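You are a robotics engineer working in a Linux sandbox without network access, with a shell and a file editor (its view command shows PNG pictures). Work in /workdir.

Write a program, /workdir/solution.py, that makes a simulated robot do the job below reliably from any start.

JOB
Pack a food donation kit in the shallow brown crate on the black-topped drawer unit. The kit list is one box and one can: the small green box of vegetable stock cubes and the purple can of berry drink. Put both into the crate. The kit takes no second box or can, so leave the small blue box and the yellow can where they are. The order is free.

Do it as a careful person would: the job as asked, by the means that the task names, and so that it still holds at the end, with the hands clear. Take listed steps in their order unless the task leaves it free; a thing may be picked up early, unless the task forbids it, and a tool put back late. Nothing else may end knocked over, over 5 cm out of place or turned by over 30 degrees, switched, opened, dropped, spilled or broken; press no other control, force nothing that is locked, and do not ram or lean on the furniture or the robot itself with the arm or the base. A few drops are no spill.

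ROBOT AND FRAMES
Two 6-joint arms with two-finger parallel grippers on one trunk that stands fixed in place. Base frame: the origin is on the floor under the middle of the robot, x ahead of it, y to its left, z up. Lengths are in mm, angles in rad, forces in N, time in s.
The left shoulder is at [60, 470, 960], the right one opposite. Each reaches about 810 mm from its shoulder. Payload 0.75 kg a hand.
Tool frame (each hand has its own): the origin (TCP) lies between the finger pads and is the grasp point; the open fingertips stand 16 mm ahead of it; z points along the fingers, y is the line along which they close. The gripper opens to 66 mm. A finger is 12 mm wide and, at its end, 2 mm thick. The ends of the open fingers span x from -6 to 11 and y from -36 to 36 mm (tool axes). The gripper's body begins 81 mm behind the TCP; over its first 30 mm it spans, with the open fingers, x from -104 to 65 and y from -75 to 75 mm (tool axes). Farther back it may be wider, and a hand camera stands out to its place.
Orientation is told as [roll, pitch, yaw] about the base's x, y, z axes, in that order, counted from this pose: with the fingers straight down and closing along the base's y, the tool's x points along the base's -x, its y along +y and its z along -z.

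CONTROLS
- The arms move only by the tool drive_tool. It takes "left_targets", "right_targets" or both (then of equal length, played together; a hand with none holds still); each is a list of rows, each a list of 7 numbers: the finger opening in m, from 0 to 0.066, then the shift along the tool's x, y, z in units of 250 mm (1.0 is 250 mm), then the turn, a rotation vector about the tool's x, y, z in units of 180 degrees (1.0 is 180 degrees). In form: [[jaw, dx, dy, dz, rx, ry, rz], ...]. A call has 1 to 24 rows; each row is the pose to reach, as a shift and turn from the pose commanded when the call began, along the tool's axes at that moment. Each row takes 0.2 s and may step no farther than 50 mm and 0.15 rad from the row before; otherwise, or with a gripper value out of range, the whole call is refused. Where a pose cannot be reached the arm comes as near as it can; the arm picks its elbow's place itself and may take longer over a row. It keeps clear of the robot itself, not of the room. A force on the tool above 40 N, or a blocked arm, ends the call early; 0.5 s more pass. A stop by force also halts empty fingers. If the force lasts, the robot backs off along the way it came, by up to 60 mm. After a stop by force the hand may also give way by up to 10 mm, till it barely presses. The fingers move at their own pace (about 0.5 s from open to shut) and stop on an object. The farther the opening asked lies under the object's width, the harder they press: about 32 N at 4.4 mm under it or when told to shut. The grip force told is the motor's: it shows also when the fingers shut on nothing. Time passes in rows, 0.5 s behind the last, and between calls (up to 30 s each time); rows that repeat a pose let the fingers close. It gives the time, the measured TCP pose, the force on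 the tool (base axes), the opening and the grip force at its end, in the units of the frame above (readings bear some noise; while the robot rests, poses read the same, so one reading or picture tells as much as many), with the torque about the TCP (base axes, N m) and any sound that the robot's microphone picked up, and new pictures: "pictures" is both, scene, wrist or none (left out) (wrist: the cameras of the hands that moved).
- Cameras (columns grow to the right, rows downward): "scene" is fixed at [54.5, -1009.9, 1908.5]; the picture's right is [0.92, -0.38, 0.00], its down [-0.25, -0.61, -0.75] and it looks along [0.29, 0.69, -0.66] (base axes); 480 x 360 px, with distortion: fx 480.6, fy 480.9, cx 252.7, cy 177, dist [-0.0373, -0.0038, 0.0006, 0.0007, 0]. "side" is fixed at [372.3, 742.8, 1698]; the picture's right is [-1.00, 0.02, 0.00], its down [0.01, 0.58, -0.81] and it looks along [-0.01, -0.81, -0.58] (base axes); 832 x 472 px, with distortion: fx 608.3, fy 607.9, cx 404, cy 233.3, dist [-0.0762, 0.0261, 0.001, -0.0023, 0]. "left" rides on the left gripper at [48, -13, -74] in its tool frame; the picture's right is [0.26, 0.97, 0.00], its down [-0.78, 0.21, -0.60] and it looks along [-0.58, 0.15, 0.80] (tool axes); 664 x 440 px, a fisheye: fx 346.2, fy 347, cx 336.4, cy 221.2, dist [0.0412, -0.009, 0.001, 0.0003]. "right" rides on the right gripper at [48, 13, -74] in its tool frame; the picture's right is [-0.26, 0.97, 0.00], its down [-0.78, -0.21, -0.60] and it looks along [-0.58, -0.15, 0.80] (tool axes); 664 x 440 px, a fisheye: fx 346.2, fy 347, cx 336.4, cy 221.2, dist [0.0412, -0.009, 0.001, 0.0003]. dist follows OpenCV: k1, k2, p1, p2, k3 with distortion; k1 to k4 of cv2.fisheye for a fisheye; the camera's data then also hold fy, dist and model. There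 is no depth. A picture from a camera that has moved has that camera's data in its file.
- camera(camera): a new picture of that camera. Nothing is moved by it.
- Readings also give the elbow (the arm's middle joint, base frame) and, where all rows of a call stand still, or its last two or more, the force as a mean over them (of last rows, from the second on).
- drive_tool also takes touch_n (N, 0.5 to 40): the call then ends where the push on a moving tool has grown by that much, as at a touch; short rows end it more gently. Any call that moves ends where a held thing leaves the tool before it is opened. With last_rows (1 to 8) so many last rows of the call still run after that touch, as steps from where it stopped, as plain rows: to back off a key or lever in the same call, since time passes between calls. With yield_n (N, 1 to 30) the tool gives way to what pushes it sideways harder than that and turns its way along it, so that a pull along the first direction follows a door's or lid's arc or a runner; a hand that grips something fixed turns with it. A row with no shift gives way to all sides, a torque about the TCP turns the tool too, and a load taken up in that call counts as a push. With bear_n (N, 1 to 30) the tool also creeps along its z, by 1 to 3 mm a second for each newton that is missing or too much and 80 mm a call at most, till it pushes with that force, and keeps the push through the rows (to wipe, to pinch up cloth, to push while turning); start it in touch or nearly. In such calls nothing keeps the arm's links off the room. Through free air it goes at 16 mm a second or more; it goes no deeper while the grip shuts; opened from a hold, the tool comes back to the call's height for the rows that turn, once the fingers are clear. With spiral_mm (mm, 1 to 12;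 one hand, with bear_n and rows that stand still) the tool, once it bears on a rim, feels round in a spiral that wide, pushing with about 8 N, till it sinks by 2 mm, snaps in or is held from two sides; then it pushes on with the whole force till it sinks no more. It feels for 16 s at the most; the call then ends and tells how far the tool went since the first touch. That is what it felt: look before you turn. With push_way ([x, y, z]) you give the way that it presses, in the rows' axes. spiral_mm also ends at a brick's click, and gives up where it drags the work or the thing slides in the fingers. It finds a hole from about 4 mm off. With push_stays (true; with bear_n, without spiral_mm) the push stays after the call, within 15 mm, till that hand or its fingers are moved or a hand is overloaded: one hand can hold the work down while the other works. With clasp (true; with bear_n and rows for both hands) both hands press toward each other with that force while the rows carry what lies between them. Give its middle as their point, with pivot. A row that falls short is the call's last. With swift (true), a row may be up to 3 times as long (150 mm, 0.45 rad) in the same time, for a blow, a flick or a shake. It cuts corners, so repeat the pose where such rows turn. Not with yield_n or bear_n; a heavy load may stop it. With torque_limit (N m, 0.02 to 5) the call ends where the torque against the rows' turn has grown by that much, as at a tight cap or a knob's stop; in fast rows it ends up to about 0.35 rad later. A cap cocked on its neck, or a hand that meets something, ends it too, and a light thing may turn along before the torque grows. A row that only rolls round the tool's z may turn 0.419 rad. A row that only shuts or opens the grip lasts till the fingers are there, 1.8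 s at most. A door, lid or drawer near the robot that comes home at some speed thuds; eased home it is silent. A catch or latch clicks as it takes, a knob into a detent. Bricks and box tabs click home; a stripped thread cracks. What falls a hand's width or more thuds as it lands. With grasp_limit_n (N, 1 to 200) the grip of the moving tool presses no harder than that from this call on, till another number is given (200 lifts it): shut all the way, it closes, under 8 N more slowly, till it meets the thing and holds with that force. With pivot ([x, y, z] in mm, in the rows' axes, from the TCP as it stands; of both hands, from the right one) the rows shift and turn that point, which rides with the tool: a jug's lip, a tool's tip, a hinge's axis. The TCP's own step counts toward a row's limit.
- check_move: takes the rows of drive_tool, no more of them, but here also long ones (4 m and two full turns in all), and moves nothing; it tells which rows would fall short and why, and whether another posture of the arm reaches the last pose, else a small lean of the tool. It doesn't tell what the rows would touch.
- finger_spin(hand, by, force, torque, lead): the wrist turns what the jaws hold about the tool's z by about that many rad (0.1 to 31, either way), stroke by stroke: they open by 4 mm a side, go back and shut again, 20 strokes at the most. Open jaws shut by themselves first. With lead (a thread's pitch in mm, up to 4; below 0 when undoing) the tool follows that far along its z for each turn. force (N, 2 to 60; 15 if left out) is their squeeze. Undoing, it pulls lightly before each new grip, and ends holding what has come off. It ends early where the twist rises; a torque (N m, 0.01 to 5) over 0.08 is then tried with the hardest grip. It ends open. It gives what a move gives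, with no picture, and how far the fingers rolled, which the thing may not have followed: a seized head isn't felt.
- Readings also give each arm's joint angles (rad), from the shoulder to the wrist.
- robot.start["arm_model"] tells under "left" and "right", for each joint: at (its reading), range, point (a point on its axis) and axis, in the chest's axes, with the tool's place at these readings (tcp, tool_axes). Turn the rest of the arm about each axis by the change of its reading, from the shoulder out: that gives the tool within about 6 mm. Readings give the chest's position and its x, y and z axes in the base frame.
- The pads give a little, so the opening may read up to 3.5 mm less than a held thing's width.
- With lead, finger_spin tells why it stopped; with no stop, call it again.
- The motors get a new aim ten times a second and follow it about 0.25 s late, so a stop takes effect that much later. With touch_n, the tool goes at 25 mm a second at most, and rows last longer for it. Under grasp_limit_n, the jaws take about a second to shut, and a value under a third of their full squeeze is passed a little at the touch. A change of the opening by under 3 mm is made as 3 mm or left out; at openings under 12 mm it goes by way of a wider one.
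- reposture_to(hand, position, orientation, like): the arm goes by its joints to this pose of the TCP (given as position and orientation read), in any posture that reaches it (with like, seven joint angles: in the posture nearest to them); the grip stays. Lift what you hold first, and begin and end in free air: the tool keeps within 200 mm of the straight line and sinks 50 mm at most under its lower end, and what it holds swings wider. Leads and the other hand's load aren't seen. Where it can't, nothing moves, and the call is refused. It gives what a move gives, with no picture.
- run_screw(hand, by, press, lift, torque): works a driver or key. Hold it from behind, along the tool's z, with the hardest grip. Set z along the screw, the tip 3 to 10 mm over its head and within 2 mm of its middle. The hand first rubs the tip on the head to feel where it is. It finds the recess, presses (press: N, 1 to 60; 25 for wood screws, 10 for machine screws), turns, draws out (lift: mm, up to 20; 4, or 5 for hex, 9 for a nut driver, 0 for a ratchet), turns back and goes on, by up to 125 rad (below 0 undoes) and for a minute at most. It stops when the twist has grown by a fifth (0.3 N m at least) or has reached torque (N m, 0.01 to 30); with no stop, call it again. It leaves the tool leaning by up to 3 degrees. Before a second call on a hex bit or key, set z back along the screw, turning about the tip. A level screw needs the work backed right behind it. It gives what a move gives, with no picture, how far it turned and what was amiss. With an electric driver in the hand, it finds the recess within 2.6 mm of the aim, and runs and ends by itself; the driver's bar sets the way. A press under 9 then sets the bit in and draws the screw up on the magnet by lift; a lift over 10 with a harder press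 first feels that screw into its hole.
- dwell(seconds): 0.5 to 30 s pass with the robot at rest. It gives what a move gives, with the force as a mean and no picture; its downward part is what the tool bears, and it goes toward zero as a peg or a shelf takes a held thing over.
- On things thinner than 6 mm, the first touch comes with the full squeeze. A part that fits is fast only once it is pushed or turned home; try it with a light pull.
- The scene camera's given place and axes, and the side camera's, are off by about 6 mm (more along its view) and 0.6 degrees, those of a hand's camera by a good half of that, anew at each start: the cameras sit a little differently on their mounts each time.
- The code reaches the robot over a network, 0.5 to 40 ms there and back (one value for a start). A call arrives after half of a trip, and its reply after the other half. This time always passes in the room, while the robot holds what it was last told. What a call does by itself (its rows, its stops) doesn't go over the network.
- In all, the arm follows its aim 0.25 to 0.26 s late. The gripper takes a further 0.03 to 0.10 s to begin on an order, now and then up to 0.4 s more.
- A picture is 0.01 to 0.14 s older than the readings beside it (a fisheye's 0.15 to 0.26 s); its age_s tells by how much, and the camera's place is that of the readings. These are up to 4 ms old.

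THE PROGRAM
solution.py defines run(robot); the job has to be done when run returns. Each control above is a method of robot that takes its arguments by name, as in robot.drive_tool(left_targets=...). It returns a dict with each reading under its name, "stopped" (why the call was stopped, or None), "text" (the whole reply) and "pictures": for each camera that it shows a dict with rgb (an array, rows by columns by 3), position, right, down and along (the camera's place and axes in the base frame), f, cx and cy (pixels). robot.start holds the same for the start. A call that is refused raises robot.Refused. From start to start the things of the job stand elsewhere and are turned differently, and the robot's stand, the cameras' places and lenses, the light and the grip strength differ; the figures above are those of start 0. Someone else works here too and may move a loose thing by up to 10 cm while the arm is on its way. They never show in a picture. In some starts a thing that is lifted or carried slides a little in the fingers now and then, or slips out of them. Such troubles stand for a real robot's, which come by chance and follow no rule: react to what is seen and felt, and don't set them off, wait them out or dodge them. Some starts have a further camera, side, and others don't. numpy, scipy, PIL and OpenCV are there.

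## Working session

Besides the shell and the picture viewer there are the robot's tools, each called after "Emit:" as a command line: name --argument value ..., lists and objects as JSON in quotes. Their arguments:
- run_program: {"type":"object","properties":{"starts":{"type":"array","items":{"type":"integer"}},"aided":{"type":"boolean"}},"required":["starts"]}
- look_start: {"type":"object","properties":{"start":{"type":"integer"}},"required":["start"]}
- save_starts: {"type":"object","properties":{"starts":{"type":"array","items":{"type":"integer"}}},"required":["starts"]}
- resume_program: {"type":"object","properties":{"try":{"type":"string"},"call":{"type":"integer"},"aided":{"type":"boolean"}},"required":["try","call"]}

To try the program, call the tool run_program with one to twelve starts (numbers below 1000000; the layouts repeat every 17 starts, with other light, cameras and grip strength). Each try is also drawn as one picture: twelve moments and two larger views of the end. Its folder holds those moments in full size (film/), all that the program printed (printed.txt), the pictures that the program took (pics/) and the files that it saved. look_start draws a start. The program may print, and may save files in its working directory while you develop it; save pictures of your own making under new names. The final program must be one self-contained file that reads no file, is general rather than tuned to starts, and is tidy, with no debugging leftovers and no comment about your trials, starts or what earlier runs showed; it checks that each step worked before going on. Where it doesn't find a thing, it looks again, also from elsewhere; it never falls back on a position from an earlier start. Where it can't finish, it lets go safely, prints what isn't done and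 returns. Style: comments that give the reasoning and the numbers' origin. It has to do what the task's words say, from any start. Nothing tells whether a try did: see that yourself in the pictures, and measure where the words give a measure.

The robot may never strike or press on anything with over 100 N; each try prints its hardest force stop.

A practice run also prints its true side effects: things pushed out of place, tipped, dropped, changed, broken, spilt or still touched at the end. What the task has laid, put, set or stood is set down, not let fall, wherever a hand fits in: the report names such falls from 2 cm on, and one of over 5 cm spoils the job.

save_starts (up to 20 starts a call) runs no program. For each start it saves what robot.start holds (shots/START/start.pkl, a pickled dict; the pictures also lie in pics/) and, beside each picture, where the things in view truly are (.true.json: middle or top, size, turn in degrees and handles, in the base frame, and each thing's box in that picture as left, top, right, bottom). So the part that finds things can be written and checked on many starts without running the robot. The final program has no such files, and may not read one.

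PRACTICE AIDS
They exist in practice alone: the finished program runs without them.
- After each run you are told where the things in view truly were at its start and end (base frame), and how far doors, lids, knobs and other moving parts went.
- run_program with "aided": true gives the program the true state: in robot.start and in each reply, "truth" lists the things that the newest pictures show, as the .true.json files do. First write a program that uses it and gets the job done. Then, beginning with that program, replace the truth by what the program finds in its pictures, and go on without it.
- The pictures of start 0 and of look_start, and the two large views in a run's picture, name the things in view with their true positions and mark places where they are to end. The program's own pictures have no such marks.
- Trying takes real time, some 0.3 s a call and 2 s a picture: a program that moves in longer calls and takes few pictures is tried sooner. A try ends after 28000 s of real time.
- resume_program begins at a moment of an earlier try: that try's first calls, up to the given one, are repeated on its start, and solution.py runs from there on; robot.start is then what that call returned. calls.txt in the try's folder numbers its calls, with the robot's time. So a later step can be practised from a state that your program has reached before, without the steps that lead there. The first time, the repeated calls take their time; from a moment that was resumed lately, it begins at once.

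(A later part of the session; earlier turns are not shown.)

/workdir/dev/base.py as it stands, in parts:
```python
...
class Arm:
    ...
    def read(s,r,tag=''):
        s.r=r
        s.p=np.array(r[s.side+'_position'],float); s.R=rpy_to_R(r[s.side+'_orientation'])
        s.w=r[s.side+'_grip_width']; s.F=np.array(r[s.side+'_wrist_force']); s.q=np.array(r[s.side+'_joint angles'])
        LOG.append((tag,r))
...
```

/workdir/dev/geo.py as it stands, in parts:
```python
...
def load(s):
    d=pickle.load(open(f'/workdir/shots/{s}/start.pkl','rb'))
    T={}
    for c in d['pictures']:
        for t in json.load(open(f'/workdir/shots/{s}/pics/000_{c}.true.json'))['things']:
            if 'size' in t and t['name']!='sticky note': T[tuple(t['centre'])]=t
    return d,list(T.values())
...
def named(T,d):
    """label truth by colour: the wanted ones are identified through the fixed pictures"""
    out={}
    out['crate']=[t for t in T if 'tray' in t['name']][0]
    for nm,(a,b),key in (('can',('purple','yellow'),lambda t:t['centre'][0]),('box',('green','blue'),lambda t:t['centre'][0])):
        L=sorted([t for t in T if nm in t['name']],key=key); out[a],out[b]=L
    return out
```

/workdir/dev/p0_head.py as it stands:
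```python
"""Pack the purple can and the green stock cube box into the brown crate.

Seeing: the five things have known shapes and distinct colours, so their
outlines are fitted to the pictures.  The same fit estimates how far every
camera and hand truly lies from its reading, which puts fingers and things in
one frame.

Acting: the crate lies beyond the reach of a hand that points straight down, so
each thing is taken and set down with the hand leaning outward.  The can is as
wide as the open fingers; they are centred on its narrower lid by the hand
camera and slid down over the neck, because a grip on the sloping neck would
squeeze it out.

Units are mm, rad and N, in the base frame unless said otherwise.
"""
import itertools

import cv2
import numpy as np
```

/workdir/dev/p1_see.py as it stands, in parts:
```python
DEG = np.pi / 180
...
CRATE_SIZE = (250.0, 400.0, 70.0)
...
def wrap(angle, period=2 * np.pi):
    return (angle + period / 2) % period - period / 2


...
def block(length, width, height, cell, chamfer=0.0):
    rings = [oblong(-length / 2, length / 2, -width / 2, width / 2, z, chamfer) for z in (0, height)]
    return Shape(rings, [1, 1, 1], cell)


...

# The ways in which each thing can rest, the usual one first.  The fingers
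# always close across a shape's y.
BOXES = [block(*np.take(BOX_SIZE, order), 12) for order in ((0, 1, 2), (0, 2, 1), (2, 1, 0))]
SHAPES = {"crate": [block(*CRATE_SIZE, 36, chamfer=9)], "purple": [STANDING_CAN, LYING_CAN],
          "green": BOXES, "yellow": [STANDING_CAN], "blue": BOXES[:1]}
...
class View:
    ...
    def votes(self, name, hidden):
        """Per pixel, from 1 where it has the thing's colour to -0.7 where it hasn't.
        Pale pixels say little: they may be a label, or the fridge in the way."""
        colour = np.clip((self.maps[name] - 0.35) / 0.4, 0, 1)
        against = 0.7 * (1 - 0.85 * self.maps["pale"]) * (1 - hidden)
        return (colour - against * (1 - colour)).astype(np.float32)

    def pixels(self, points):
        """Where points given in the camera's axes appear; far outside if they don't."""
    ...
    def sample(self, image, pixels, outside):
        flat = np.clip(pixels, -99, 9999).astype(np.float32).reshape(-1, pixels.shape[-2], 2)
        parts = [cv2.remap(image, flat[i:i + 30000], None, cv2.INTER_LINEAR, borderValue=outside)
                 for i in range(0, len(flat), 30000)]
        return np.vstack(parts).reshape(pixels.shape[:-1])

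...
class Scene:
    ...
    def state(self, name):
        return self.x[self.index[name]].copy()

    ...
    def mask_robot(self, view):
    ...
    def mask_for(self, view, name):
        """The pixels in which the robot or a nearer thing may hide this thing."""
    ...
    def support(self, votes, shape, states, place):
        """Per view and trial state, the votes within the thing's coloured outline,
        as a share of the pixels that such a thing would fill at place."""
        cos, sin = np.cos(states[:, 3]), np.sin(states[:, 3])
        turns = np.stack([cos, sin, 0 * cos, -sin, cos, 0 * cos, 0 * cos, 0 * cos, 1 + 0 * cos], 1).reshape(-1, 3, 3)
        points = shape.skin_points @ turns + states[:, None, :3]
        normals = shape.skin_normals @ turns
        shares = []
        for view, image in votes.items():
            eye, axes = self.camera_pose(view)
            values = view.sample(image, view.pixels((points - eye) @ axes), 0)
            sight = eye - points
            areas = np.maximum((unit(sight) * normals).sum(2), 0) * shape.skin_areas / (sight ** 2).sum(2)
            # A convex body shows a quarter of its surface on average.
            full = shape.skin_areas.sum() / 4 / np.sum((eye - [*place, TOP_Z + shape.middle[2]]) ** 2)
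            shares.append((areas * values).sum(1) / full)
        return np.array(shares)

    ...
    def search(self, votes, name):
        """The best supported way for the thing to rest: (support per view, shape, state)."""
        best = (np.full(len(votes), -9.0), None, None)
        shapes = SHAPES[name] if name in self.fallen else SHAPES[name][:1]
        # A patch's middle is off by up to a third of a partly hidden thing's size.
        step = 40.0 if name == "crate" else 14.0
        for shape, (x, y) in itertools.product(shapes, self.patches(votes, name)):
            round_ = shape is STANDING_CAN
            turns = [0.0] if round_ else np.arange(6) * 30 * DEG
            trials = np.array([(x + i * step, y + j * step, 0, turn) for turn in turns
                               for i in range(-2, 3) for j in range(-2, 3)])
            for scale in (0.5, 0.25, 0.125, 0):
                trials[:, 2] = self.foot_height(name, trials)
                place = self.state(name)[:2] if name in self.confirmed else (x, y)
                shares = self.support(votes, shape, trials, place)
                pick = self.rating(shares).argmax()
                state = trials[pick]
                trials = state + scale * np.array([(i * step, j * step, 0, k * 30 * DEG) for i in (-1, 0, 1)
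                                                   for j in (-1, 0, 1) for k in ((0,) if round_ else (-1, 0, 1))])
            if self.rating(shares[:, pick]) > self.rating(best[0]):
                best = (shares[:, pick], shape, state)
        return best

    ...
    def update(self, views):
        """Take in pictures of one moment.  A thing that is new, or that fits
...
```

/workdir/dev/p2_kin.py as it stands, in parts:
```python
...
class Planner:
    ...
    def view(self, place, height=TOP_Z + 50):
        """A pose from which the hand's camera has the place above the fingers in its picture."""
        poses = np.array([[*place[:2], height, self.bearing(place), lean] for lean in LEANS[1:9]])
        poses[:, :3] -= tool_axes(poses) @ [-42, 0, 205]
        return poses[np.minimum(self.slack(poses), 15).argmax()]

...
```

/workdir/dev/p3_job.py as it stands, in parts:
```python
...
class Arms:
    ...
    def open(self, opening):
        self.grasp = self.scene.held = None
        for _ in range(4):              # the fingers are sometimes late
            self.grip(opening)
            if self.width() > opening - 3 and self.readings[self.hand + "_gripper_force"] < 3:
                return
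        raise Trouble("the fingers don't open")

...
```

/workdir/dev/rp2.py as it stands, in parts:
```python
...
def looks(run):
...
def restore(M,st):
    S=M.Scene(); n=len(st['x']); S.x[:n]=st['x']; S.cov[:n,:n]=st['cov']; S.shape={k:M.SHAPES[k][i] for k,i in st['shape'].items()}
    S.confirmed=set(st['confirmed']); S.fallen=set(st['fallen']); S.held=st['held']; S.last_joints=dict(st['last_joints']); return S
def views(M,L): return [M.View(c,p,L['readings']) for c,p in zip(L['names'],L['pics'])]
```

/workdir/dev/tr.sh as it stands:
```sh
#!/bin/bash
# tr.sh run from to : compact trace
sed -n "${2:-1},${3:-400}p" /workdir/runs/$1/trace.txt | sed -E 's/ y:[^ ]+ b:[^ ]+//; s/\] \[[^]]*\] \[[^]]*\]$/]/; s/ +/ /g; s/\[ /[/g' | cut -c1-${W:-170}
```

View /workdir/runs/013_start11/film.png

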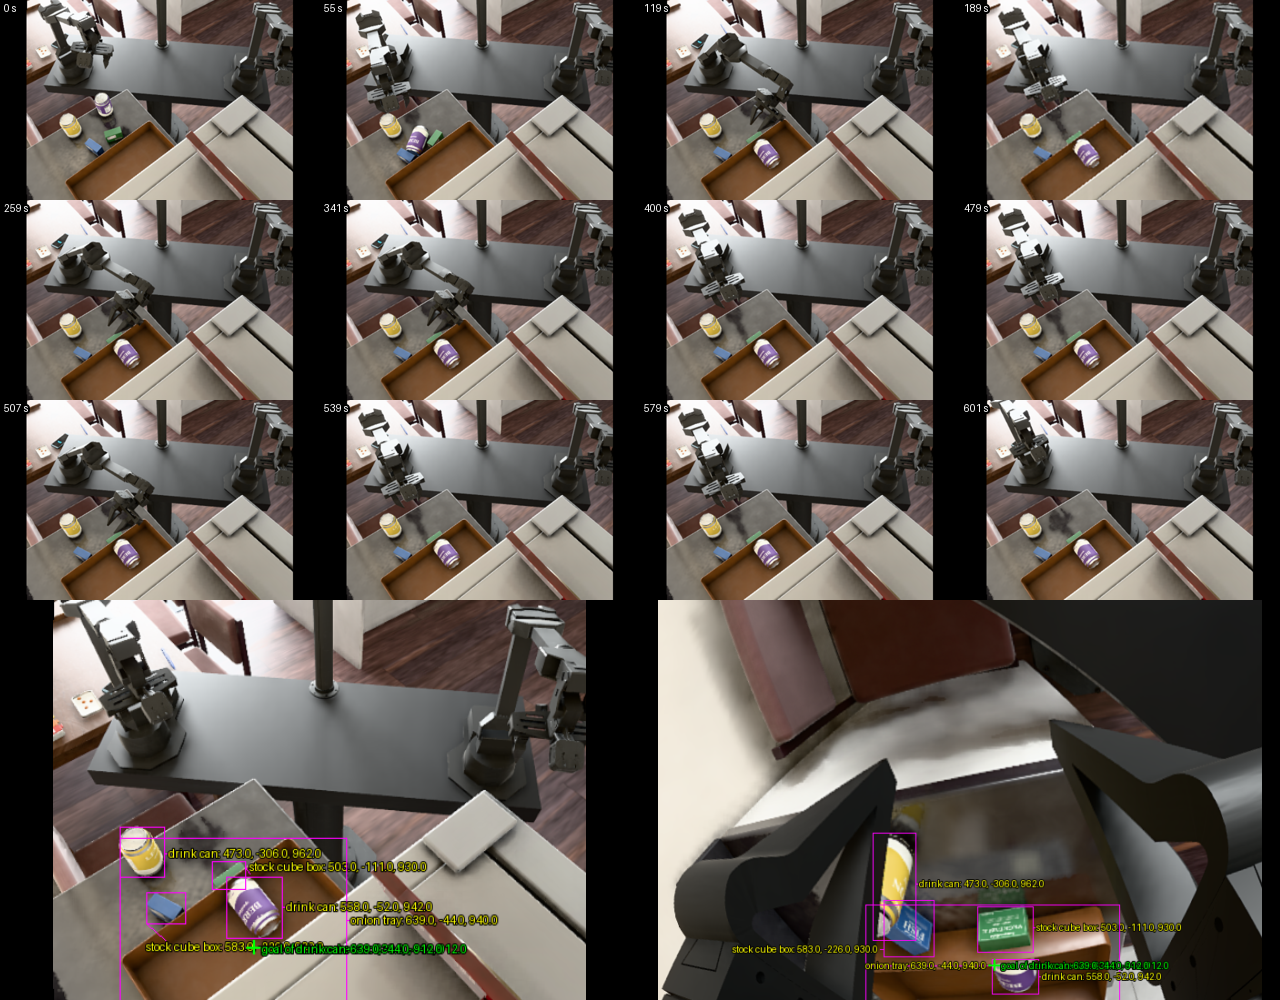

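```bash
cd /workdir/dev; W=190 ./tr.sh 013_start11 1 13 | grep LOOK;  W=190 ./tr.sh 009_start11 1 100 | grep LOOK; python - <<'E'
import pickle
L=pickle.load(open('../runs/013_start11/log.pkl','rb'))
r=L[41][2]; print({k:v for k,v in r.items() if k not in('pictures','text') and not k.startswith('left')}); print(r['text'][-700:])
E
cat show.py; cat rp2.py; cat ev.py; cat evall.py
```

```text
 LOOK c:644,-24,47(0.7/0.5/0.1) p:350,-195,-6(0.2/0.4/0.0) g:474,-127,117(0.7/0.9/0.0) [0. 0. 0.]
 LOOK c:607,-64,47(0.7/0.7) p:350,-195,-6(0.4/0.2) g:475,-127,116(1.1/0.8) [2.2 -2.1 -3.4]
 LOOK c:610,-62,47(0.6/0.8) p:350,-196,-12(0.8/0.3) g:473,-127,117(0.3/0.8) [1.3 -2.5 -3.3]
 LOOK c:612,-61,46(0.4/0.8) p:350,-196,-14(0.9/0.3) g:473,-128,118(0.0/0.8) [3.6 -0.9 -3.5]
 LOOK c:645,-24,47(0.7/0.5/0.1/1.2) p:351,-195,-5(0.3/0.3/0.0/0.3) g:475,-127,116(0.7/0.9/0.0/0.7) [0. 0. 0.]
 LOOK c:644,-25,47(1.0/0.7/1.2) p:350,-196,-7(0.4/0.3/0.3) g:475,-128,116(1.1/0.7/0.7) [2.9 -2.8 -2.4]
 LOOK c:588,-93,54(0.4/0.7) p:350,-196,-9(0.9/0.3) g:474,-128,117(0.2/0.7) [3.4 -2.2 -2.7]
 LOOK c:584,-103,55(0.4/0.7) p:426,-246,9(0.9/0.2) g:475,-128,117(1.0/0.7) [3.1 -0.2 -2.2]
 LOOK c:644,-25,47(0.7/0.7/1.2) p:425,-246,9(0.4/0.2/0.4) g:474,-127,116(0.5/0.7/0.7) [2.8 -3.1 -2.3]
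 LOOK c:598,-77,54(0.4/0.7) p:426,-248,7(0.6/0.2) g:475,-129,117(0.1/0.7) [-8.4 1.2 -2.7]
 LOOK c:602,-72,56(0.3/0.7) p:427,-247,14(1.0/0.2) g:475,-130,118(0.7/0.7) [-5.3 -1.1 -7. ]
 LOOK c:645,-28,47(0.2/0.6/1.1) p:636,-109,32(1.5/0.2/0.0) g:475,-131,116(0.0/0.2/0.7) [3.6 -3. -2.1]
 LOOK c:645,-28,47(0.1/0.5/1.1) p:634,-91,34(2.4/0.2/0.0) g:474,-131,115(0.0/0.1/0.7) [3.9 -2.8 -2.2]
 LOOK c:646,-27,47(0.7/0.6/1.1) p:623,-92,33(0.6/0.2/0.2) g:476,-131,116(0.0/0.7/0.7) [2.8 -3.9 -1.7]
 LOOK c:645,-27,47(0.7/0.6/1.1) p:623,-93,36(0.6/0.2/0.2) g:475,-131,116(1.0/0.7/0.7) [2.7 -5.2 -1.6]
 LOOK c:646,-27,47(0.2/0.6) p:624,-93,34(0.4/0.2) g:476,-131,117(0.4/0.7) [6.9 3.1 -0.1]
 LOOK c:646,-27,47(0.1/0.6) p:623,-93,35(0.2/0.2) g:475,-131,116(0.6/0.6) [7. 5.2 0.5]
 LOOK c:646,-28,47(0.2/0.5/1.0) p:624,-94,36(0.6/0.2/0.1) g:528,8,46(2.0/0.6/0.6) [3.4 -0.1 -1.5]
 LOOK c:646,-28,47(0.9/0.5/1.0) p:623,-94,35(0.6/0.2/0.2) g:529,10,45(0.5/0.5/0.4) [3.1 -3.4 -3. ]
 LOOK c:646,-28,47(0.7/0.5/1.0) p:624,-94,36(0.6/0.2/0.2) g:529,11,44(0.3/0.5/0.4) [5.4 -5.8 -2.5]
{'stopped': None, 't': 47.5, 'right_position': [495.4, -134.8, 1048.3], 'right_orientation': [0.073, -0.694, -0.956], 'right_wrist_force': [-5.4, -9.6, -0.2], 'right_wrist_torque': [0.24, -0.16, 0.26], 'right_grip_width': 65.8, 'right_gripper_force': 0.1, 'right_joint angles': [0.888, 0.937, 0.0, 0.253, -0.756, 1.962, 1.522], 'right_elbow': [235.0, -255.1, 1089.9], 'right hand out of reach, approached as far as the arm can': 'row 3 (row 3: the arm is stretched; short by 13.0 mm and 0.0 rad)', "right joints allow a turn about the tool's z of": [1.571, -4.538], 'chest position': [-0.3, 0.0, 959.9], 'chest axes': [[1.0, 0.0, 0.0], [0.0, 1.0, 0.0], [0.0, 0.0, 1.0]]}
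ft_joint angles: [0.0, -0.337, 0.0, 1.583, 0.0, 1.904, -0.003]
left_elbow: [17.2, 470.0, 1263.0]
right_position: [495.4, -134.8, 1048.3]
right_orientation: [0.073, -0.694, -0.956]
right_wrist_force: [-5.4, -9.6, -0.2]
right_wrist_torque: [0.24, -0.16, 0.26]
right_grip_width: 65.8
right_gripper_force: 0.1
right_joint angles: [0.888, 0.937, 0.0, 0.253, -0.756, 1.962, 1.522]
right_elbow: [235.0, -255.1, 1089.9]
right hand out of reach, approached as far as the arm can: row 3 (row 3: the arm is stretched; short by 13.0 mm and 0.0 rad)
right joints allow a turn about the tool's z of: [1.571, -4.538]
chest position: [-0.3, 0.0, 959.9]
chest axes: [[1.0, 0.0, 0.0], [0.0, 1.0, 0.0], [0.0, 0.0, 1.0]]
import sys,t1 as M,rp2,cv2,numpy as np
from geo import grid
from ev import line
# show.py run:from:call:cam ...   (from = call at which the chain starts; 'a' = logged state)
ims=[]
for a in sys.argv[1:]:
    run,fr,n,cam=a.split(':'); Ls=rp2.looks(run); L=min(Ls,key=lambda L:abs(L['n']-int(n))); V=rp2.views(M,L)
    if fr=='a': S=rp2.restore(M,L['after'])
    elif fr=='b': S=rp2.restore(M,L['before'])
    else:
        ch=[K for K in Ls if int(fr)<=K['n']<=L['n']]; S=rp2.restore(M,ch[0]['before'])
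        for K in ch: S.update(rp2.views(M,K))
        print(line(S))
    i=[v.name[:2] if v.name not in M.HANDS else 'h' for v in V].index(cam); S.mask_robot(V[i])
    im=M.overlay(S,V[i],L['pics'][i]['rgb'],1 if cam=='h' else 3)
    if cam!='h':
        c=(V[i].pixels(S.seen_from(V[i],'purple' if 'purple' in S.shape else 'crate',np.zeros(3)))*3).astype(int); x,y=max(c[0]-332,0),max(c[1]-240,0); im=im[y:y+440,x:x+664]
    o=np.zeros((440,664,3),np.uint8); o[:im.shape[0],:im.shape[1]]=im; cv2.putText(o,a,(5,20),0,.7,(0,255,0),2); ims.append(o)
cv2.imwrite('t.png',grid(ims,2))
"""looks(run): replay a run with its own solution.py and return per look (state before, views' raw data, call no)."""
import pickle,os,copy,io,contextlib,numpy as np
def looks(run):
    d=f'/workdir/runs/{run}'; cache=d+'/looks.pkl'
    log=pickle.load(open(d+'/log.pkl','rb'))
    if not os.path.exists(cache):
        src=open(d+'/solution.py').read(); noside='NOSIDE = True' in src
        G={}; exec(src.split('# ======== development harness')[0],G)
        class Fake:
            class Refused(Exception): pass
            def __init__(s):
                s.start=dict(log[0][2]); s.n=0
                if noside: s.start['pictures']={k:v for k,v in s.start['pictures'].items() if k!='side'}
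            def __getattr__(s,name):
                def call(**kw):
                    s.n+=1; assert log[s.n][0]==name,(s.n,name); return log[s.n][2]
                return call
        F=Fake(); out=[]; upd=G['Scene'].update
        def snap(S): return dict(x=S.x.copy(),cov=S.cov.copy(),shape={n:G['SHAPES'][n].index(s) for n,s in S.shape.items()},confirmed=set(S.confirmed),fallen=set(S.fallen),held=S.held,last_joints=dict(S.last_joints))
        def u(S,views):
            b=snap(S); upd(S,views); out.append(dict(before=b,after=snap(S),names=[v.name for v in views],n=F.n))
        G['Scene'].update=u
        with contextlib.redirect_stdout(io.StringIO()):
            try: G['run'](F)
            except (AssertionError,IndexError) as e: print('replay ended',e)
        pickle.dump(out,open(cache,'wb'))
    out=pickle.load(open(cache,'rb'))
    for L in out:
        k=len(L['names']); n=L['n']
        if n==0: L['readings']=log[0][2]; L['pics']=[log[0][2]['pictures'][c] for c in L['names']]
        else: L['readings']=log[n-k][2]; L['pics']=[log[n-k+1+i][2]['pictures'][c] for i,c in enumerate(L['names'])]
    return out
def restore(M,st):
    S=M.Scene(); n=len(st['x']); S.x[:n]=st['x']; S.cov[:n,:n]=st['cov']; S.shape={k:M.SHAPES[k][i] for k,i in st['shape'].items()}
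    S.confirmed=set(st['confirmed']); S.fallen=set(st['fallen']); S.held=st['held']; S.last_joints=dict(st['last_joints']); return S
def views(M,L): return [M.View(c,p,L['readings']) for c,p in zip(L['names'],L['pics'])]
import sys,t1 as M,rp2,numpy as np,time
# ev.py run [from to] : chain the looks with the current code, all shapes allowed if ALL
def line(S,names=('crate','purple','green')):
    return ' '.join(f"{n[0]}:{S.state(n)[0]:.0f},{S.state(n)[1]:.0f},{S.state(n)[3]/M.DEG%180:.0f}{'!'+str(M.SHAPES[n].index(S.shape[n])) if S.shape[n] is not M.SHAPES[n][0] else ''}({'/'.join(f'{x:.1f}' for x in S.evidence[n].values())})" if n in S.shape else n[0]+':-' for n in names)
if __name__=='__main__':
    Ls=rp2.looks(sys.argv[1]); a,b=map(int,sys.argv[2:4]); S=None
    for L in Ls:
        if not a<=L['n']<=b: continue
        if S is None or L['before']['held'] or S.held: S=rp2.restore(M,L['before'])
        S.update(rp2.views(M,L)); print(L['n'],line(S))
import sys,t1 as M,rp2,numpy as np,time
from ev import line
# redo every look from its logged 'before' state; report those whose outcome differs
ALL=sys.argv[1]=='all'
for run in sys.argv[2:]:
    t=time.time(); Ls=rp2.looks(run); n=0
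    for L in Ls:
        if L['before']['shape'].get('purple')==1 and run in('009_start9','008_start7'): continue
        S=rp2.restore(M,L['before']); A=rp2.restore(M,L['after'])
        if ALL and L['n']>0: S.fallen={'purple','green'}
        S.update(rp2.views(M,L)); n+=1
        bad=[k for k in M.THINGS if (k in S.shape)!=(k in A.shape) or k in S.shape and (S.shape[k] is not A.shape[k] or np.linalg.norm(S.state(k)[:2]-A.state(k)[:2])>5)]
        if bad: A.evidence=S.evidence; print(run,L['n'],'new',line(S,bad),'old',line(A,bad))
    print(run,n,f'{time.time()-t:.0f}s',flush=True)
```

```bash
cd /workdir/dev; cat t1.py; python show.py 013_start11:a:0:sc 013_start11:a:4:sc 013_start11:a:4:h 013_start11:a:38:sc; python - <<'E'
import t1 as M, rp2, cv2, numpy as np
Ls=rp2.looks('013_start11'); L=Ls[1]; V=rp2.views(M,L); S=rp2.restore(M,L['before'])
v=V[1]; S.mask_robot(v); vo=v.votes('crate',S.mask_for(v,'crate'))
a=cv2.resize(L['pics'][1]['rgb'][:,:,::-1],None,fx=2,fy=2); b=cv2.resize(np.clip(vo*127+128,0,255).astype(np.uint8),None,fx=2,fy=2)
cv2.imwrite('c.png',np.hstack([a,cv2.cvtColor(b,cv2.COLOR_GRAY2BGR)]))
E
```

```text
import sys,time
from geo import load,named,grid,np,cv2
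exec(open('p0_head.py').read()+open('p1_see.py').read()+open('p2_kin.py').read())
def overlay(S,v,rgb,sc=1):
    im=cv2.resize(rgb[:,:,::-1].copy(),None,fx=sc,fy=sc,interpolation=cv2.INTER_CUBIC)
    for c in cv2.findContours(v.hidden,cv2.RETR_LIST,cv2.CHAIN_APPROX_NONE)[0]: cv2.polylines(im,[(c*sc).astype(np.int32)],True,(255,128,0),1)
    for n in list(S.shape)+([-1,1] if v.name in HANDS else []):
        m,o=S.to_camera(v,n)
        P=v.pixels((S.shape[n].outline(-o@m.T)[0] if n in S.shape else PAD_EDGE)@m+o)
        for q in P:
            if np.abs(q).max()<2000: cv2.circle(im,tuple((((q+.5)*sc-.5)*16).astype(int)),16,(0,0,255) if n!='crate' else (0,255,255),-1,cv2.LINE_AA,4)
    return im
def errs(S,N):
    out=[]
    for n in THINGS:
        if n not in S.shape: out.append(f'{n[0]}:--------'); continue
        s=S.state(n); t=N[n]; e=s[:2]-t['centre'][:2]
        out.append(f"{n[0]}:{e[0]:4.0f}{e[1]:4.0f}"+('' if n in('purple','yellow') else f"{wrap(s[3]/DEG-t['yaw'],180):4.0f}d")+('' if S.shape[n] is SHAPES[n][0] else '!!')+f"({sum(S.evidence[n].values()):.1f})")
    return ' '.join(out)
if __name__=='__main__':
    ims=[]; cams=sys.argv[1].split(',')
    for s in eval(sys.argv[2]):
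        d,T=load(s); N=named(T,d); t0=time.time(); h='left' if s%17==7 else 'right'
        V=[View(c,d['pictures'][c],d) for c in [h if c=='hand' else c for c in cams]]
        S=Scene(); S.update(V)
        e=S.state(h)
        print(f'{s:2d}',errs(S,N),e[:3].round(0),(e[3:]/DEG),S.state(h+' mount'),f'{time.time()-t0:.1f}s')
        ims+=[overlay(S,v,d['pictures'][v.name]['rgb']) for v in V]
    cv2.imwrite('t.png',grid(ims[:9],3))
```

View /workdir/dev/t.png

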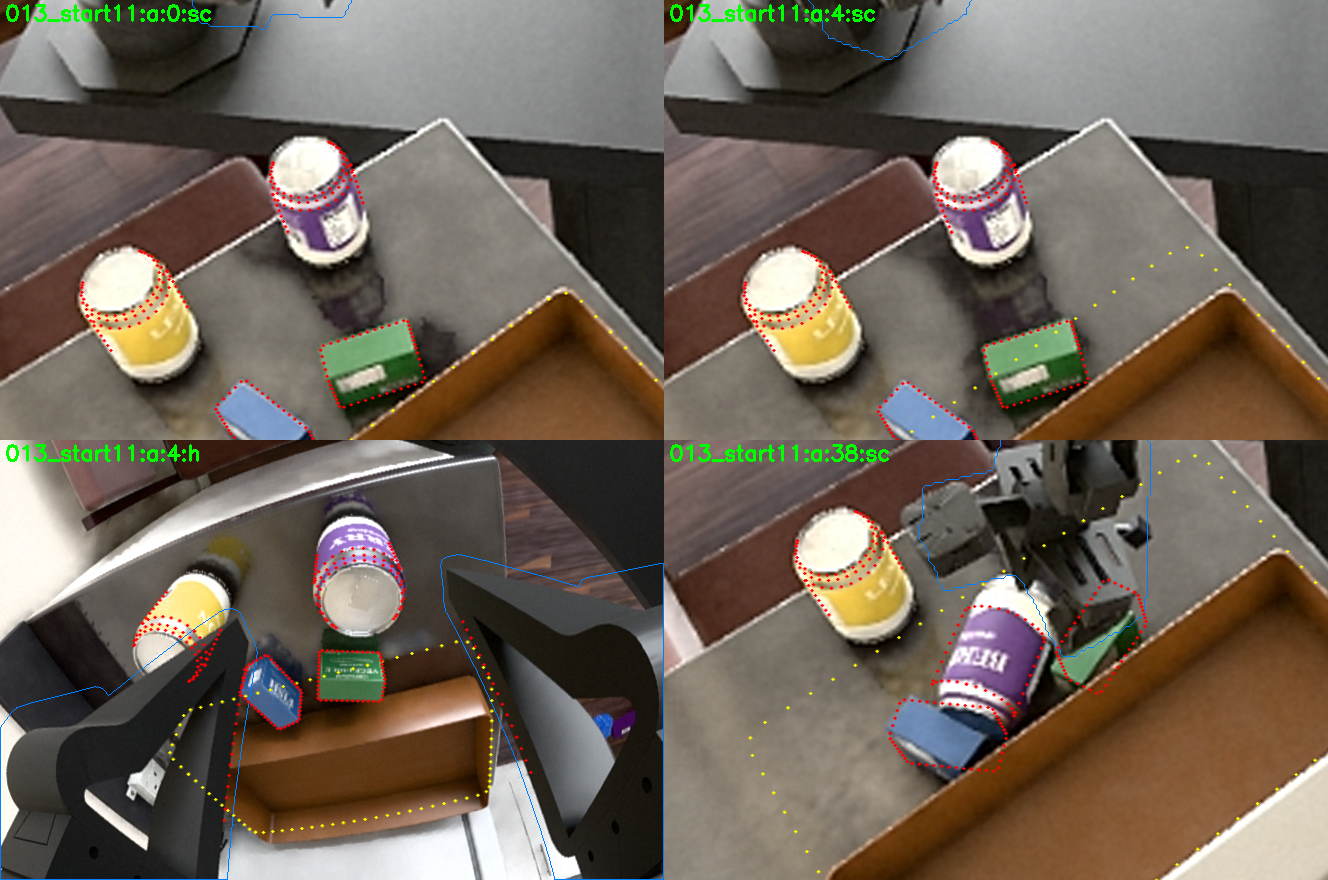

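View /workdir/dev/c.png

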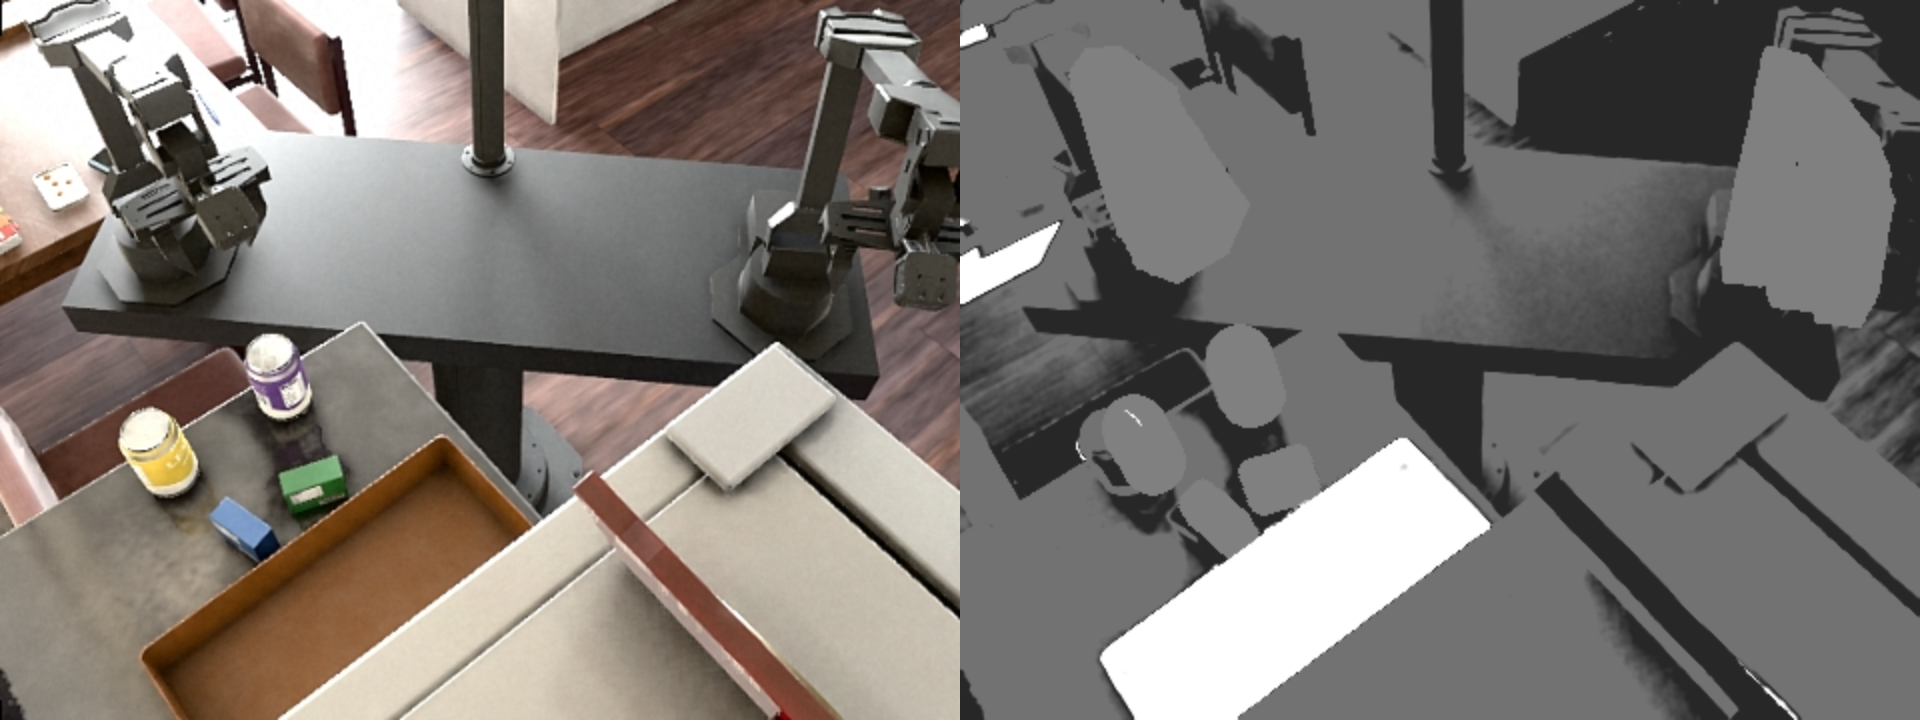

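```bash
cd /workdir/dev; cat geo.py | head -30; python - <<'E'
from geo import *
for s in range(17):
    d,T=load(s); N=named(T,d); print(s,N['crate']['centre'],N['crate']['yaw']%180, np.round(d['pictures']['scene']['position']), 'side' in d['pictures'])
E
du -sh ../runs; df -h /workdir | tail -1
```

```text
import numpy as np, cv2, pickle, json
from scipy.spatial.transform import Rotation as Rot
np.set_printoptions(precision=1, suppress=True, linewidth=200)
DOWN = np.diag([-1.0, 1.0, -1.0])
def rpy_to_R(o): return Rot.from_euler('xyz', o).as_matrix() @ DOWN
def camR(p): return np.array([p['right'],p['down'],p['along']]).T
def proj_c(p,X):
    X=np.atleast_2d(X); d=p['dist']
    if p['model']=='fisheye':
        r=np.hypot(X[:,0],X[:,1])+1e-9; th=np.arctan2(r,X[:,2]); t2=th*th
        td=th*(1+t2*(d[0]+t2*(d[1]+t2*(d[2]+t2*d[3]))))
        x=X[:,0]/r*td; y=X[:,1]/r*td
    else:
        a=X[:,0]/X[:,2]; b=X[:,1]/X[:,2]; r2=a*a+b*b; k=1+r2*(d[0]+r2*(d[1]+r2*d[4]))
        x=a*k+2*d[2]*a*b+d[3]*(r2+2*a*a); y=b*k+d[2]*(r2+2*b*b)+2*d[3]*a*b
    return np.c_[x*p['f']+p['cx'],y*p['fy']+p['cy']]
def proj(p,X): return proj_c(p,(np.atleast_2d(X)-p['position'])@camR(p))
def wire(t):
    c=np.array(t['centre'],float); s=np.array(t['size'])/2; out=[]
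    c[2]=t['foot_top_z'][0]+s[2]
    if 'can' in t['name']:
        a=np.linspace(0,2*np.pi,40)
        for r,z in ((27,57.5),(33,41),(33,-50)): out.append(c+np.c_[r*np.cos(a),r*np.sin(a),z+0*a])
        return out
    R=Rot.from_euler('z',t['yaw'],degrees=True).as_matrix()
    C=[np.array([x,y,z])*s for x in(-1,1) for y in(-1,1) for z in(-1,1)]
    for i in range(8):
        for j in range(i):
            if bin(i^j).count('1')==1: out.append(c+np.linspace(C[i],C[j],12)@R.T)
    return out
0 [629.0, -98.0, 940.0] 54.0 [   54. -1010.  1908.] True
1 [532.0, -98.0, 940.0] 42.0 [ 594.  659. 1724.] True
2 [674.0, -95.0, 940.0] 57.0 [ 300.  751. 1715.] True
3 [631.0, -8.0, 940.0] 40.0 [-322. -505. 2084.] True
4 [619.0, -47.0, 940.0] 48.0 [ 984.   36. 1882.] True
5 [574.0, 25.0, 940.0] 45.0 [ 168.  488. 1880.] True
6 [609.0, -153.0, 940.0] 46.0 [ 475.  546. 1881.] True
7 [446.0, 406.0, 940.0] 86.0 [ 288. -735. 1786.] True
8 [700.0, -103.0, 940.0] 44.0 [ 278.  540. 1912.] True
9 [606.0, -140.0, 940.0] 47.0 [ 322.  522. 1916.] True
10 [607.0, -76.0, 940.0] 49.0 [ 431. 1111. 1745.] True
11 [646.0, -23.0, 940.0] 47.0 [ 948.  149. 1886.] True
12 [612.0, 18.0, 940.0] 47.0 [ 239. -674. 1732.] True
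13 [671.0, -117.0, 940.0] 51.0 [ 243.  764. 1659.] True
14 [596.0, -30.0, 940.0] 44.0 [ 382.  592. 1837.] True
15 [660.0, -54.0, 940.0] 44.0 [ 102. -713. 1755.] True
16 [630.0, -56.0, 940.0] 50.0 [ 364.  658. 1789.] True
2.0G	../runs
/dev/vda        252G  4.6G   77G   6% /
```

View /workdir/runs/009_start7/film.png

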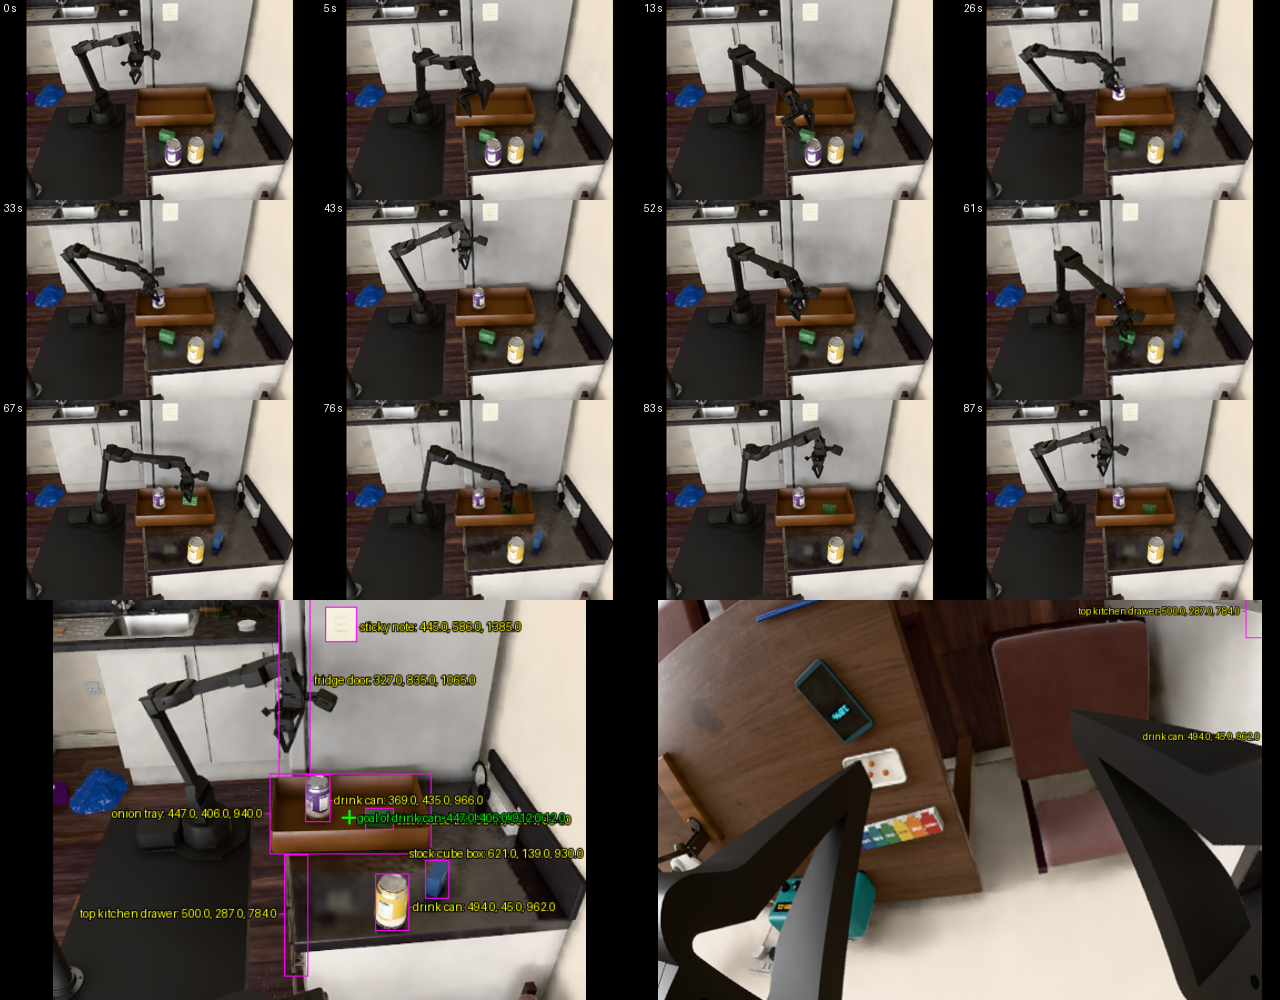

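```bash
cd /workdir/dev; W=150 ./tr.sh 009_start7 1 100 | grep -E "LOOK|SPOT|GRASP"; python - <<'E'
from geo import *
for s in range(17):
    d,T=load(s); N=named(T,d); c=N['crate']; a=np.radians(c['yaw']%180); R=np.array([[np.cos(a),np.sin(a)],[-np.sin(a),np.cos(a)]])
    sh=np.array([60,470 if s==7 else -470])
    print(s,'shoulder',R@(sh-c['centre'][:2]),' '.join(f"{n[0]}{R@(np.array(N[n]['centre'][:2])-c['centre'][:2])}" for n in ('purple','green','yellow','blue')), round((N['green']['yaw']-c['yaw'])%180))
E
```

```text
 LOOK c:446,401,86(1.1/0.0/1.2/1.1) p:394,26,-11(0.2/0.0/0.5/0.3) g:388,176,148(0.9/0.0/0.1/0.9) [1.1 0.7 0.5]
 LOOK c:446,404,86(0.2/0.9/0.8) p:395,34,-13(0.6/0.2/0.3) g:386,178,148(0.4/0.9/0.9) [-0.5 -1.8 -1.9]
 GRASP purple -4 [395.3 34. 982. ] [-52.4 35. ] 66.0
 LOOK c:446,405,86(0.0/0.9) p:395,37,-13(0.8/0.2) g:386,180,149(0.0/0.9) [1.4 -0.5 0.3]
 LOOK c:446,405,86(0.0/0.8) p:395,39,-16(0.9/0.3) g:385,181,150(0.0/0.9) [3.3 0.2 0.3]
 LOOK c:444,405,86(0.2/1.0/0.9) p:369,433,-6(2.6/0.1/0.2) g:385,181,150(0.1/1.1/1.1) [3.5 -1.7 2.8]
 SPOT purple [367.9 434.5 987. ] [-6.6 35. ]
 LOOK c:446,404,86(0.9/1.0/0.9) p:367,433,-6(0.3/0.4/0.4) g:386,180,149(0.7/1.1/1.1) [2.9 -1.6 0.8]
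 LOOK c:445,403,86(0.6/1.0/0.9) p:366,435,-6(0.1/0.4/0.4) g:385,181,150(0.7/1.1/1.1) [4.7 0.9 -0.4]
 GRASP green -69 [385.2 180.5 939.8] [-30.2 15. ] 56.0
 LOOK c:445,405,86(0.4/0.8) p:366,435,-6(0.0/0.0) g:385,180,150(0.8/1.1) [3.4 2.7 0.6]
 LOOK c:443,380,86(0.2/0.7) p:366,435,-6(0.0/0.0) g:385,182,150(0.8/1.0) [4.4 2.8 0.3]
 LOOK c:444,403,87(0.2/0.9/0.9) p:366,435,-7(0.0/0.4/0.4) g:518,343,-15(2.3/0.8/0.7) [4.8 0.2 -0.2]
 LOOK c:444,403,87(0.2/0.9/0.9) p:366,435,-9(0.0/0.4/0.4) g:521,366,-12(2.3/0.7/0.7) [4.8 -0. -0.1]
 SPOT green [522.6 368.7 945. ] [-12.4 15. ]
 LOOK c:444,401,86(0.6/0.9/0.9) p:365,436,-9(0.0/0.4/0.4) g:523,363,-13(0.8/0.3/0.2) [5.3 -1.3 -1.2]
 LOOK c:444,403,86(1.0/0.9/0.8) p:366,433,-7(0.4/0.4/0.4) g:524,363,-13(0.8/0.3/0.2) [4.9 -1.3 -0.6]
0 shoulder [-635.4  241.7] p[-267.5  218.5] g[-283.9  115.1] y[-353.4  -66.4] b[-247.3  -20.2] 42
1 shoulder [-599.7   39.4] p[-317.3  109.4] g[-199.9   85.8] y[-266.1 -191. ] b[-242.2  -67.2] 58
2 shoulder [-648.9  310.7] p[-217.   179.9] g[-194.6   97.8] y[-393.6  -66. ] b[-297.4  -76.3] 164
3 shoulder [-734.4   13.1] p[-376.3  122.5] g[-241.8  142.8] y[-296.7 -235.4] b[-185.1 -139.7] 64
4 shoulder [-688.4  132.4] p[-302.9  178. ] g[-287.4   68.2] y[-324.2 -213.8] b[-216.1 -165. ] 19
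5 shoulder [-713.5   13.4] p[-333.   -14.8] g[-266.6  119.5] y[-337.3 -256.7] b[-231.9 -256. ] 114
6 shoulder [-609.4  174.7] p[-292.6  174.8] g[-173.2  203.9] y[-254.5  -77.6] b[-197.8   10.5] 44
7 shoulder [ 36.9 389.5] p[-364.5   22.6] g[-226.5   42.3] y[-356.8  -73.1] b[-254.1 -193.2] 64
8 shoulder [-715.3  180.6] p[-367.5  190.9] g[-292.   238.9] y[-366.6   96.9] b[-239.5   26.9] 90
9 shoulder [-613.7  174.3] p[-226.1  110.5] g[-196.2   15.3] y[-259.6 -242.1] b[-109.6 -241.7] 88
10 shoulder [-656.2  154.3] p[-345.1  133.3] g[-214.5  155.4] y[-265.4 -106.2] b[-242.8   15.6] 18
11 shoulder [-726.6  123.7] p[-324.2   96.9] g[-190.6   53.4] y[-325.   -66.5] b[-193.2  -40.7] 70
12 shoulder [-733.4   70.9] p[-376.   133.4] g[-210.6   88. ] y[-356.3  -73.9] b[-213.9  -87.3] 178
13 shoulder [-658.8  252.7] p[-331.6  220.4] g[-153.4  238.7] y[-348.1    2.5] b[-242.2 -133.1] 80
14 shoulder [-691.2   55.8] p[-293.6   44.4] g[-289.5  135. ] y[-352.6 -136.3] b[-273.6 -247.4] 24
15 shoulder [-720.6  117.5] p[-341.8   11.7] g[-191.8   89.3] y[-310.2 -256.5] b[-179.5 -129.7] 135
16 shoulder [-683.5  170.5] p[-281.1  137.5] g[-258.6   29.7] y[-344.  -207.7] b[-225.5 -118.7] 74
```

```bash
cd /workdir/dev; cp p1_see.py p1_see.v2; python - <<'E'
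s=open('p1_see.py').read()
s=s.replace('''        Pale pixels say little: they may be a label, or the fridge in the way."""
        colour = np.clip((self.maps[name] - 0.35) / 0.4, 0, 1)
        against = 0.7 * (1 - 0.85 * self.maps["pale"]) * (1 - hidden)
''','''        Pale pixels say little against a box or can: they may be its label."""
        colour = np.clip((self.maps[name] - 0.35) / 0.4, 0, 1)
        against = 0.7 * (1 - hidden) * (1 if name == "crate" else 1 - 0.85 * self.maps["pale"])
''')
s=s.replace('''SHAPES = {"crate": [block(*CRATE_SIZE, 36, chamfer=9)], "purple"''','''SHAPES = {"crate": [CRATE], "purple"''')
s=s.replace('''# The ways in which each thing can rest''','''# The crate's x points away from the robot, from its front wall to its back wall.
CRATE = block(*CRATE_SIZE, 30, chamfer=9)

# The ways in which each thing can rest''')
s=s.replace('''            values = view.sample(image, view.pixels((points - eye) @ axes), 0)
''','''            values = view.sample(image, view.pixels((points - eye) @ axes), 0)
            if shape is CRATE:          # the fridge behind it may hide its back half, but never its front
                values = np.maximum(values, values * np.clip(0.3 - shape.skin_points[:, 0] / 100, 0.1, 1))
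''')
s=s.replace("turns = [0.0] if round_ else np.arange(6) * 30 * DEG","turns = [0.0] if round_ else np.arctan2(y, x) + np.arange(-75, 76, 30) * DEG")
open('p1_see.py','w').write(s)
E
cat > ec.py <<'E'
# crate check: redo every look (hand+scene only) from a correct or displaced belief
import sys,t1 as M,rp2,numpy as np,os,pickle,glob
from geo import load,named
rng=np.random.default_rng(0)
for run in sys.argv[2:]:
    s=int(run.split('start')[1]); d,T=load(s); c=named(T,d)['crate']
    truth=np.array([*c['centre'][:2],(c['yaw']%180)*M.DEG]); Ls=rp2.looks(run)
    log=pickle.load(open(f'../runs/{run}/log.pkl','rb')); out=[]
    slip=min([i for i,(n,k,r) in enumerate(log) if n=='drive_tool' and min(r['left_grip_width'],r['right_grip_width'])<5]+[999])
    for L in Ls[1:]:
        if L['n']>slip: break
        S=rp2.restore(M,L['before']); i=S.index['crate']; S.x[i[3]]=truth[2]+M.wrap(S.x[i[3]]-truth[2],np.pi)
        if np.linalg.norm(S.x[i[:2]]-truth[:2])>15: S.x[i[[0,1,3]]]=truth
        if sys.argv[1]=='moved':
            a=truth[2]+rng.choice([0,np.pi])+rng.normal(0,.6); S.x[i[:2]]+=rng.uniform(25,70)*np.array([np.cos(a),np.sin(a)]); S.x[i[3]]+=rng.normal(0,.1)
        S.update([v for v in rp2.views(M,L) if v.name!='side'])
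        e=S.state('crate')[[0,1,3]]-truth
        out.append(f"{np.hypot(*e[:2]):.0f}/{abs(e[2])/M.DEG:.0f}" if 'crate' in S.shape else '-')
    print(run,' '.join(out),flush=True)
E
R1="008_start1 008_start2 008_start3 008_start4 008_start5 008_start6 008_start8 009_start7 009_start10 009_start11 009_start12 009_start13"; R2=$(cd ../runs; ls -d 010_*); 
(OMP_NUM_THREADS=1 python ec.py still $R1 > e1.txt 2>&1 &  OMP_NUM_THREADS=1 python ec.py still $R2 013_start11 > e2.txt 2>&1; wait); cat e1.txt e2.txt
```

```text
008_start1 8/1 8/1 8/1 8/0 7/1 7/0 6/0 6/1 7/0 7/1
008_start2 4/1 4/0 3/0 4/1 3/0 3/1 3/1 2/1 3/1 1/0
008_start3 10/1 10/0 9/1 9/1 10/0 10/0 9/0 7/0 7/1 7/0 7/0 6/0 6/0
008_start4 5/0 5/0 4/0 4/0 2/0 2/0 2/0 2/1 2/0 2/1
008_start5 9/0 9/0 9/0 9/0 10/0 9/0 10/0 9/0 10/0 10/0
008_start6 1/0 1/0 2/0 2/0 1/0 3/0 3/0 2/0 3/0 3/0
008_start8 1/0 2/0 2/0 5/0 6/0 6/1 7/1 6/1 6/0 7/0 7/0 8/0 8/1
009_start7 4/0 1/0 1/0 2/1 2/0 3/0 1/0 26/0 2/0 3/1 5/0 5/0
009_start10 9/0 6/0 4/0 3/1 3/1 4/0 5/0 5/0 4/1 2/0 3/0
009_start11 1/0 2/0 2/0 2/0 3/0 2/0 3/0 4/0 4/0 4/0 4/0 4/0 5/0 5/0 5/0
009_start12 4/1 4/1 4/1 4/1 4/0 5/0 5/0 5/0 5/0 5/0 5/0
009_start13 3/0 4/1 5/1 4/1 4/1 4/1 5/1 4/1 3/0 4/1 4/0
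010_start14 0/0 0/0 0/0 1/0 1/0 0/0 0/0 1/0 1/0 1/0 0/0
010_start15 9/0 7/0 7/0 8/1 8/0 8/1 9/0 4/0 33/1 3/0 12/1 2/0 25/3 30/8 13/0
010_start16 4/0 2/1 2/1
010_start17 2/0 3/0 2/0 2/0 3/0 3/0 2/0 1/0 1/0 1/0 2/0
010_start18 2/0 0/0 0/0 1/0 1/0 1/0 2/0 2/0 1/0 1/0 1/0
010_start19 5/1 5/1 5/1 5/1 5/1 5/1 5/1 6/1 6/1 5/1 6/1 5/1 5/1 5/1
010_start20 7/0 9/0 9/0 8/0 6/0 7/0 8/0 8/0 8/0 8/0 8/0 8/0 7/0 7/0
010_start21 4/1 4/0 4/0 4/0 2/0 2/0 2/0 2/0 3/0 3/0 3/0 3/0 2/0 3/0
010_start22 1/1 1/1 1/1 1/0 1/1 2/0 1/0 1/0 2/0 2/0 3/0
010_start23 3/0 2/0 2/0 2/0 2/0 1/0 1/0 1/0 0/0 1/0 1/0
010_start24 2/1 3/0 3/0 4/1 5/1 6/0 4/1 5/1 5/0 7/0 8/0 6/1 5/1 5/0
010_start25 4/0 2/0 1/0 2/0 3/0 3/0 4/0 5/0 6/1 6/1 6/0 8/0 8/1 8/1
013_start11 2/0 2/0 3/0
```

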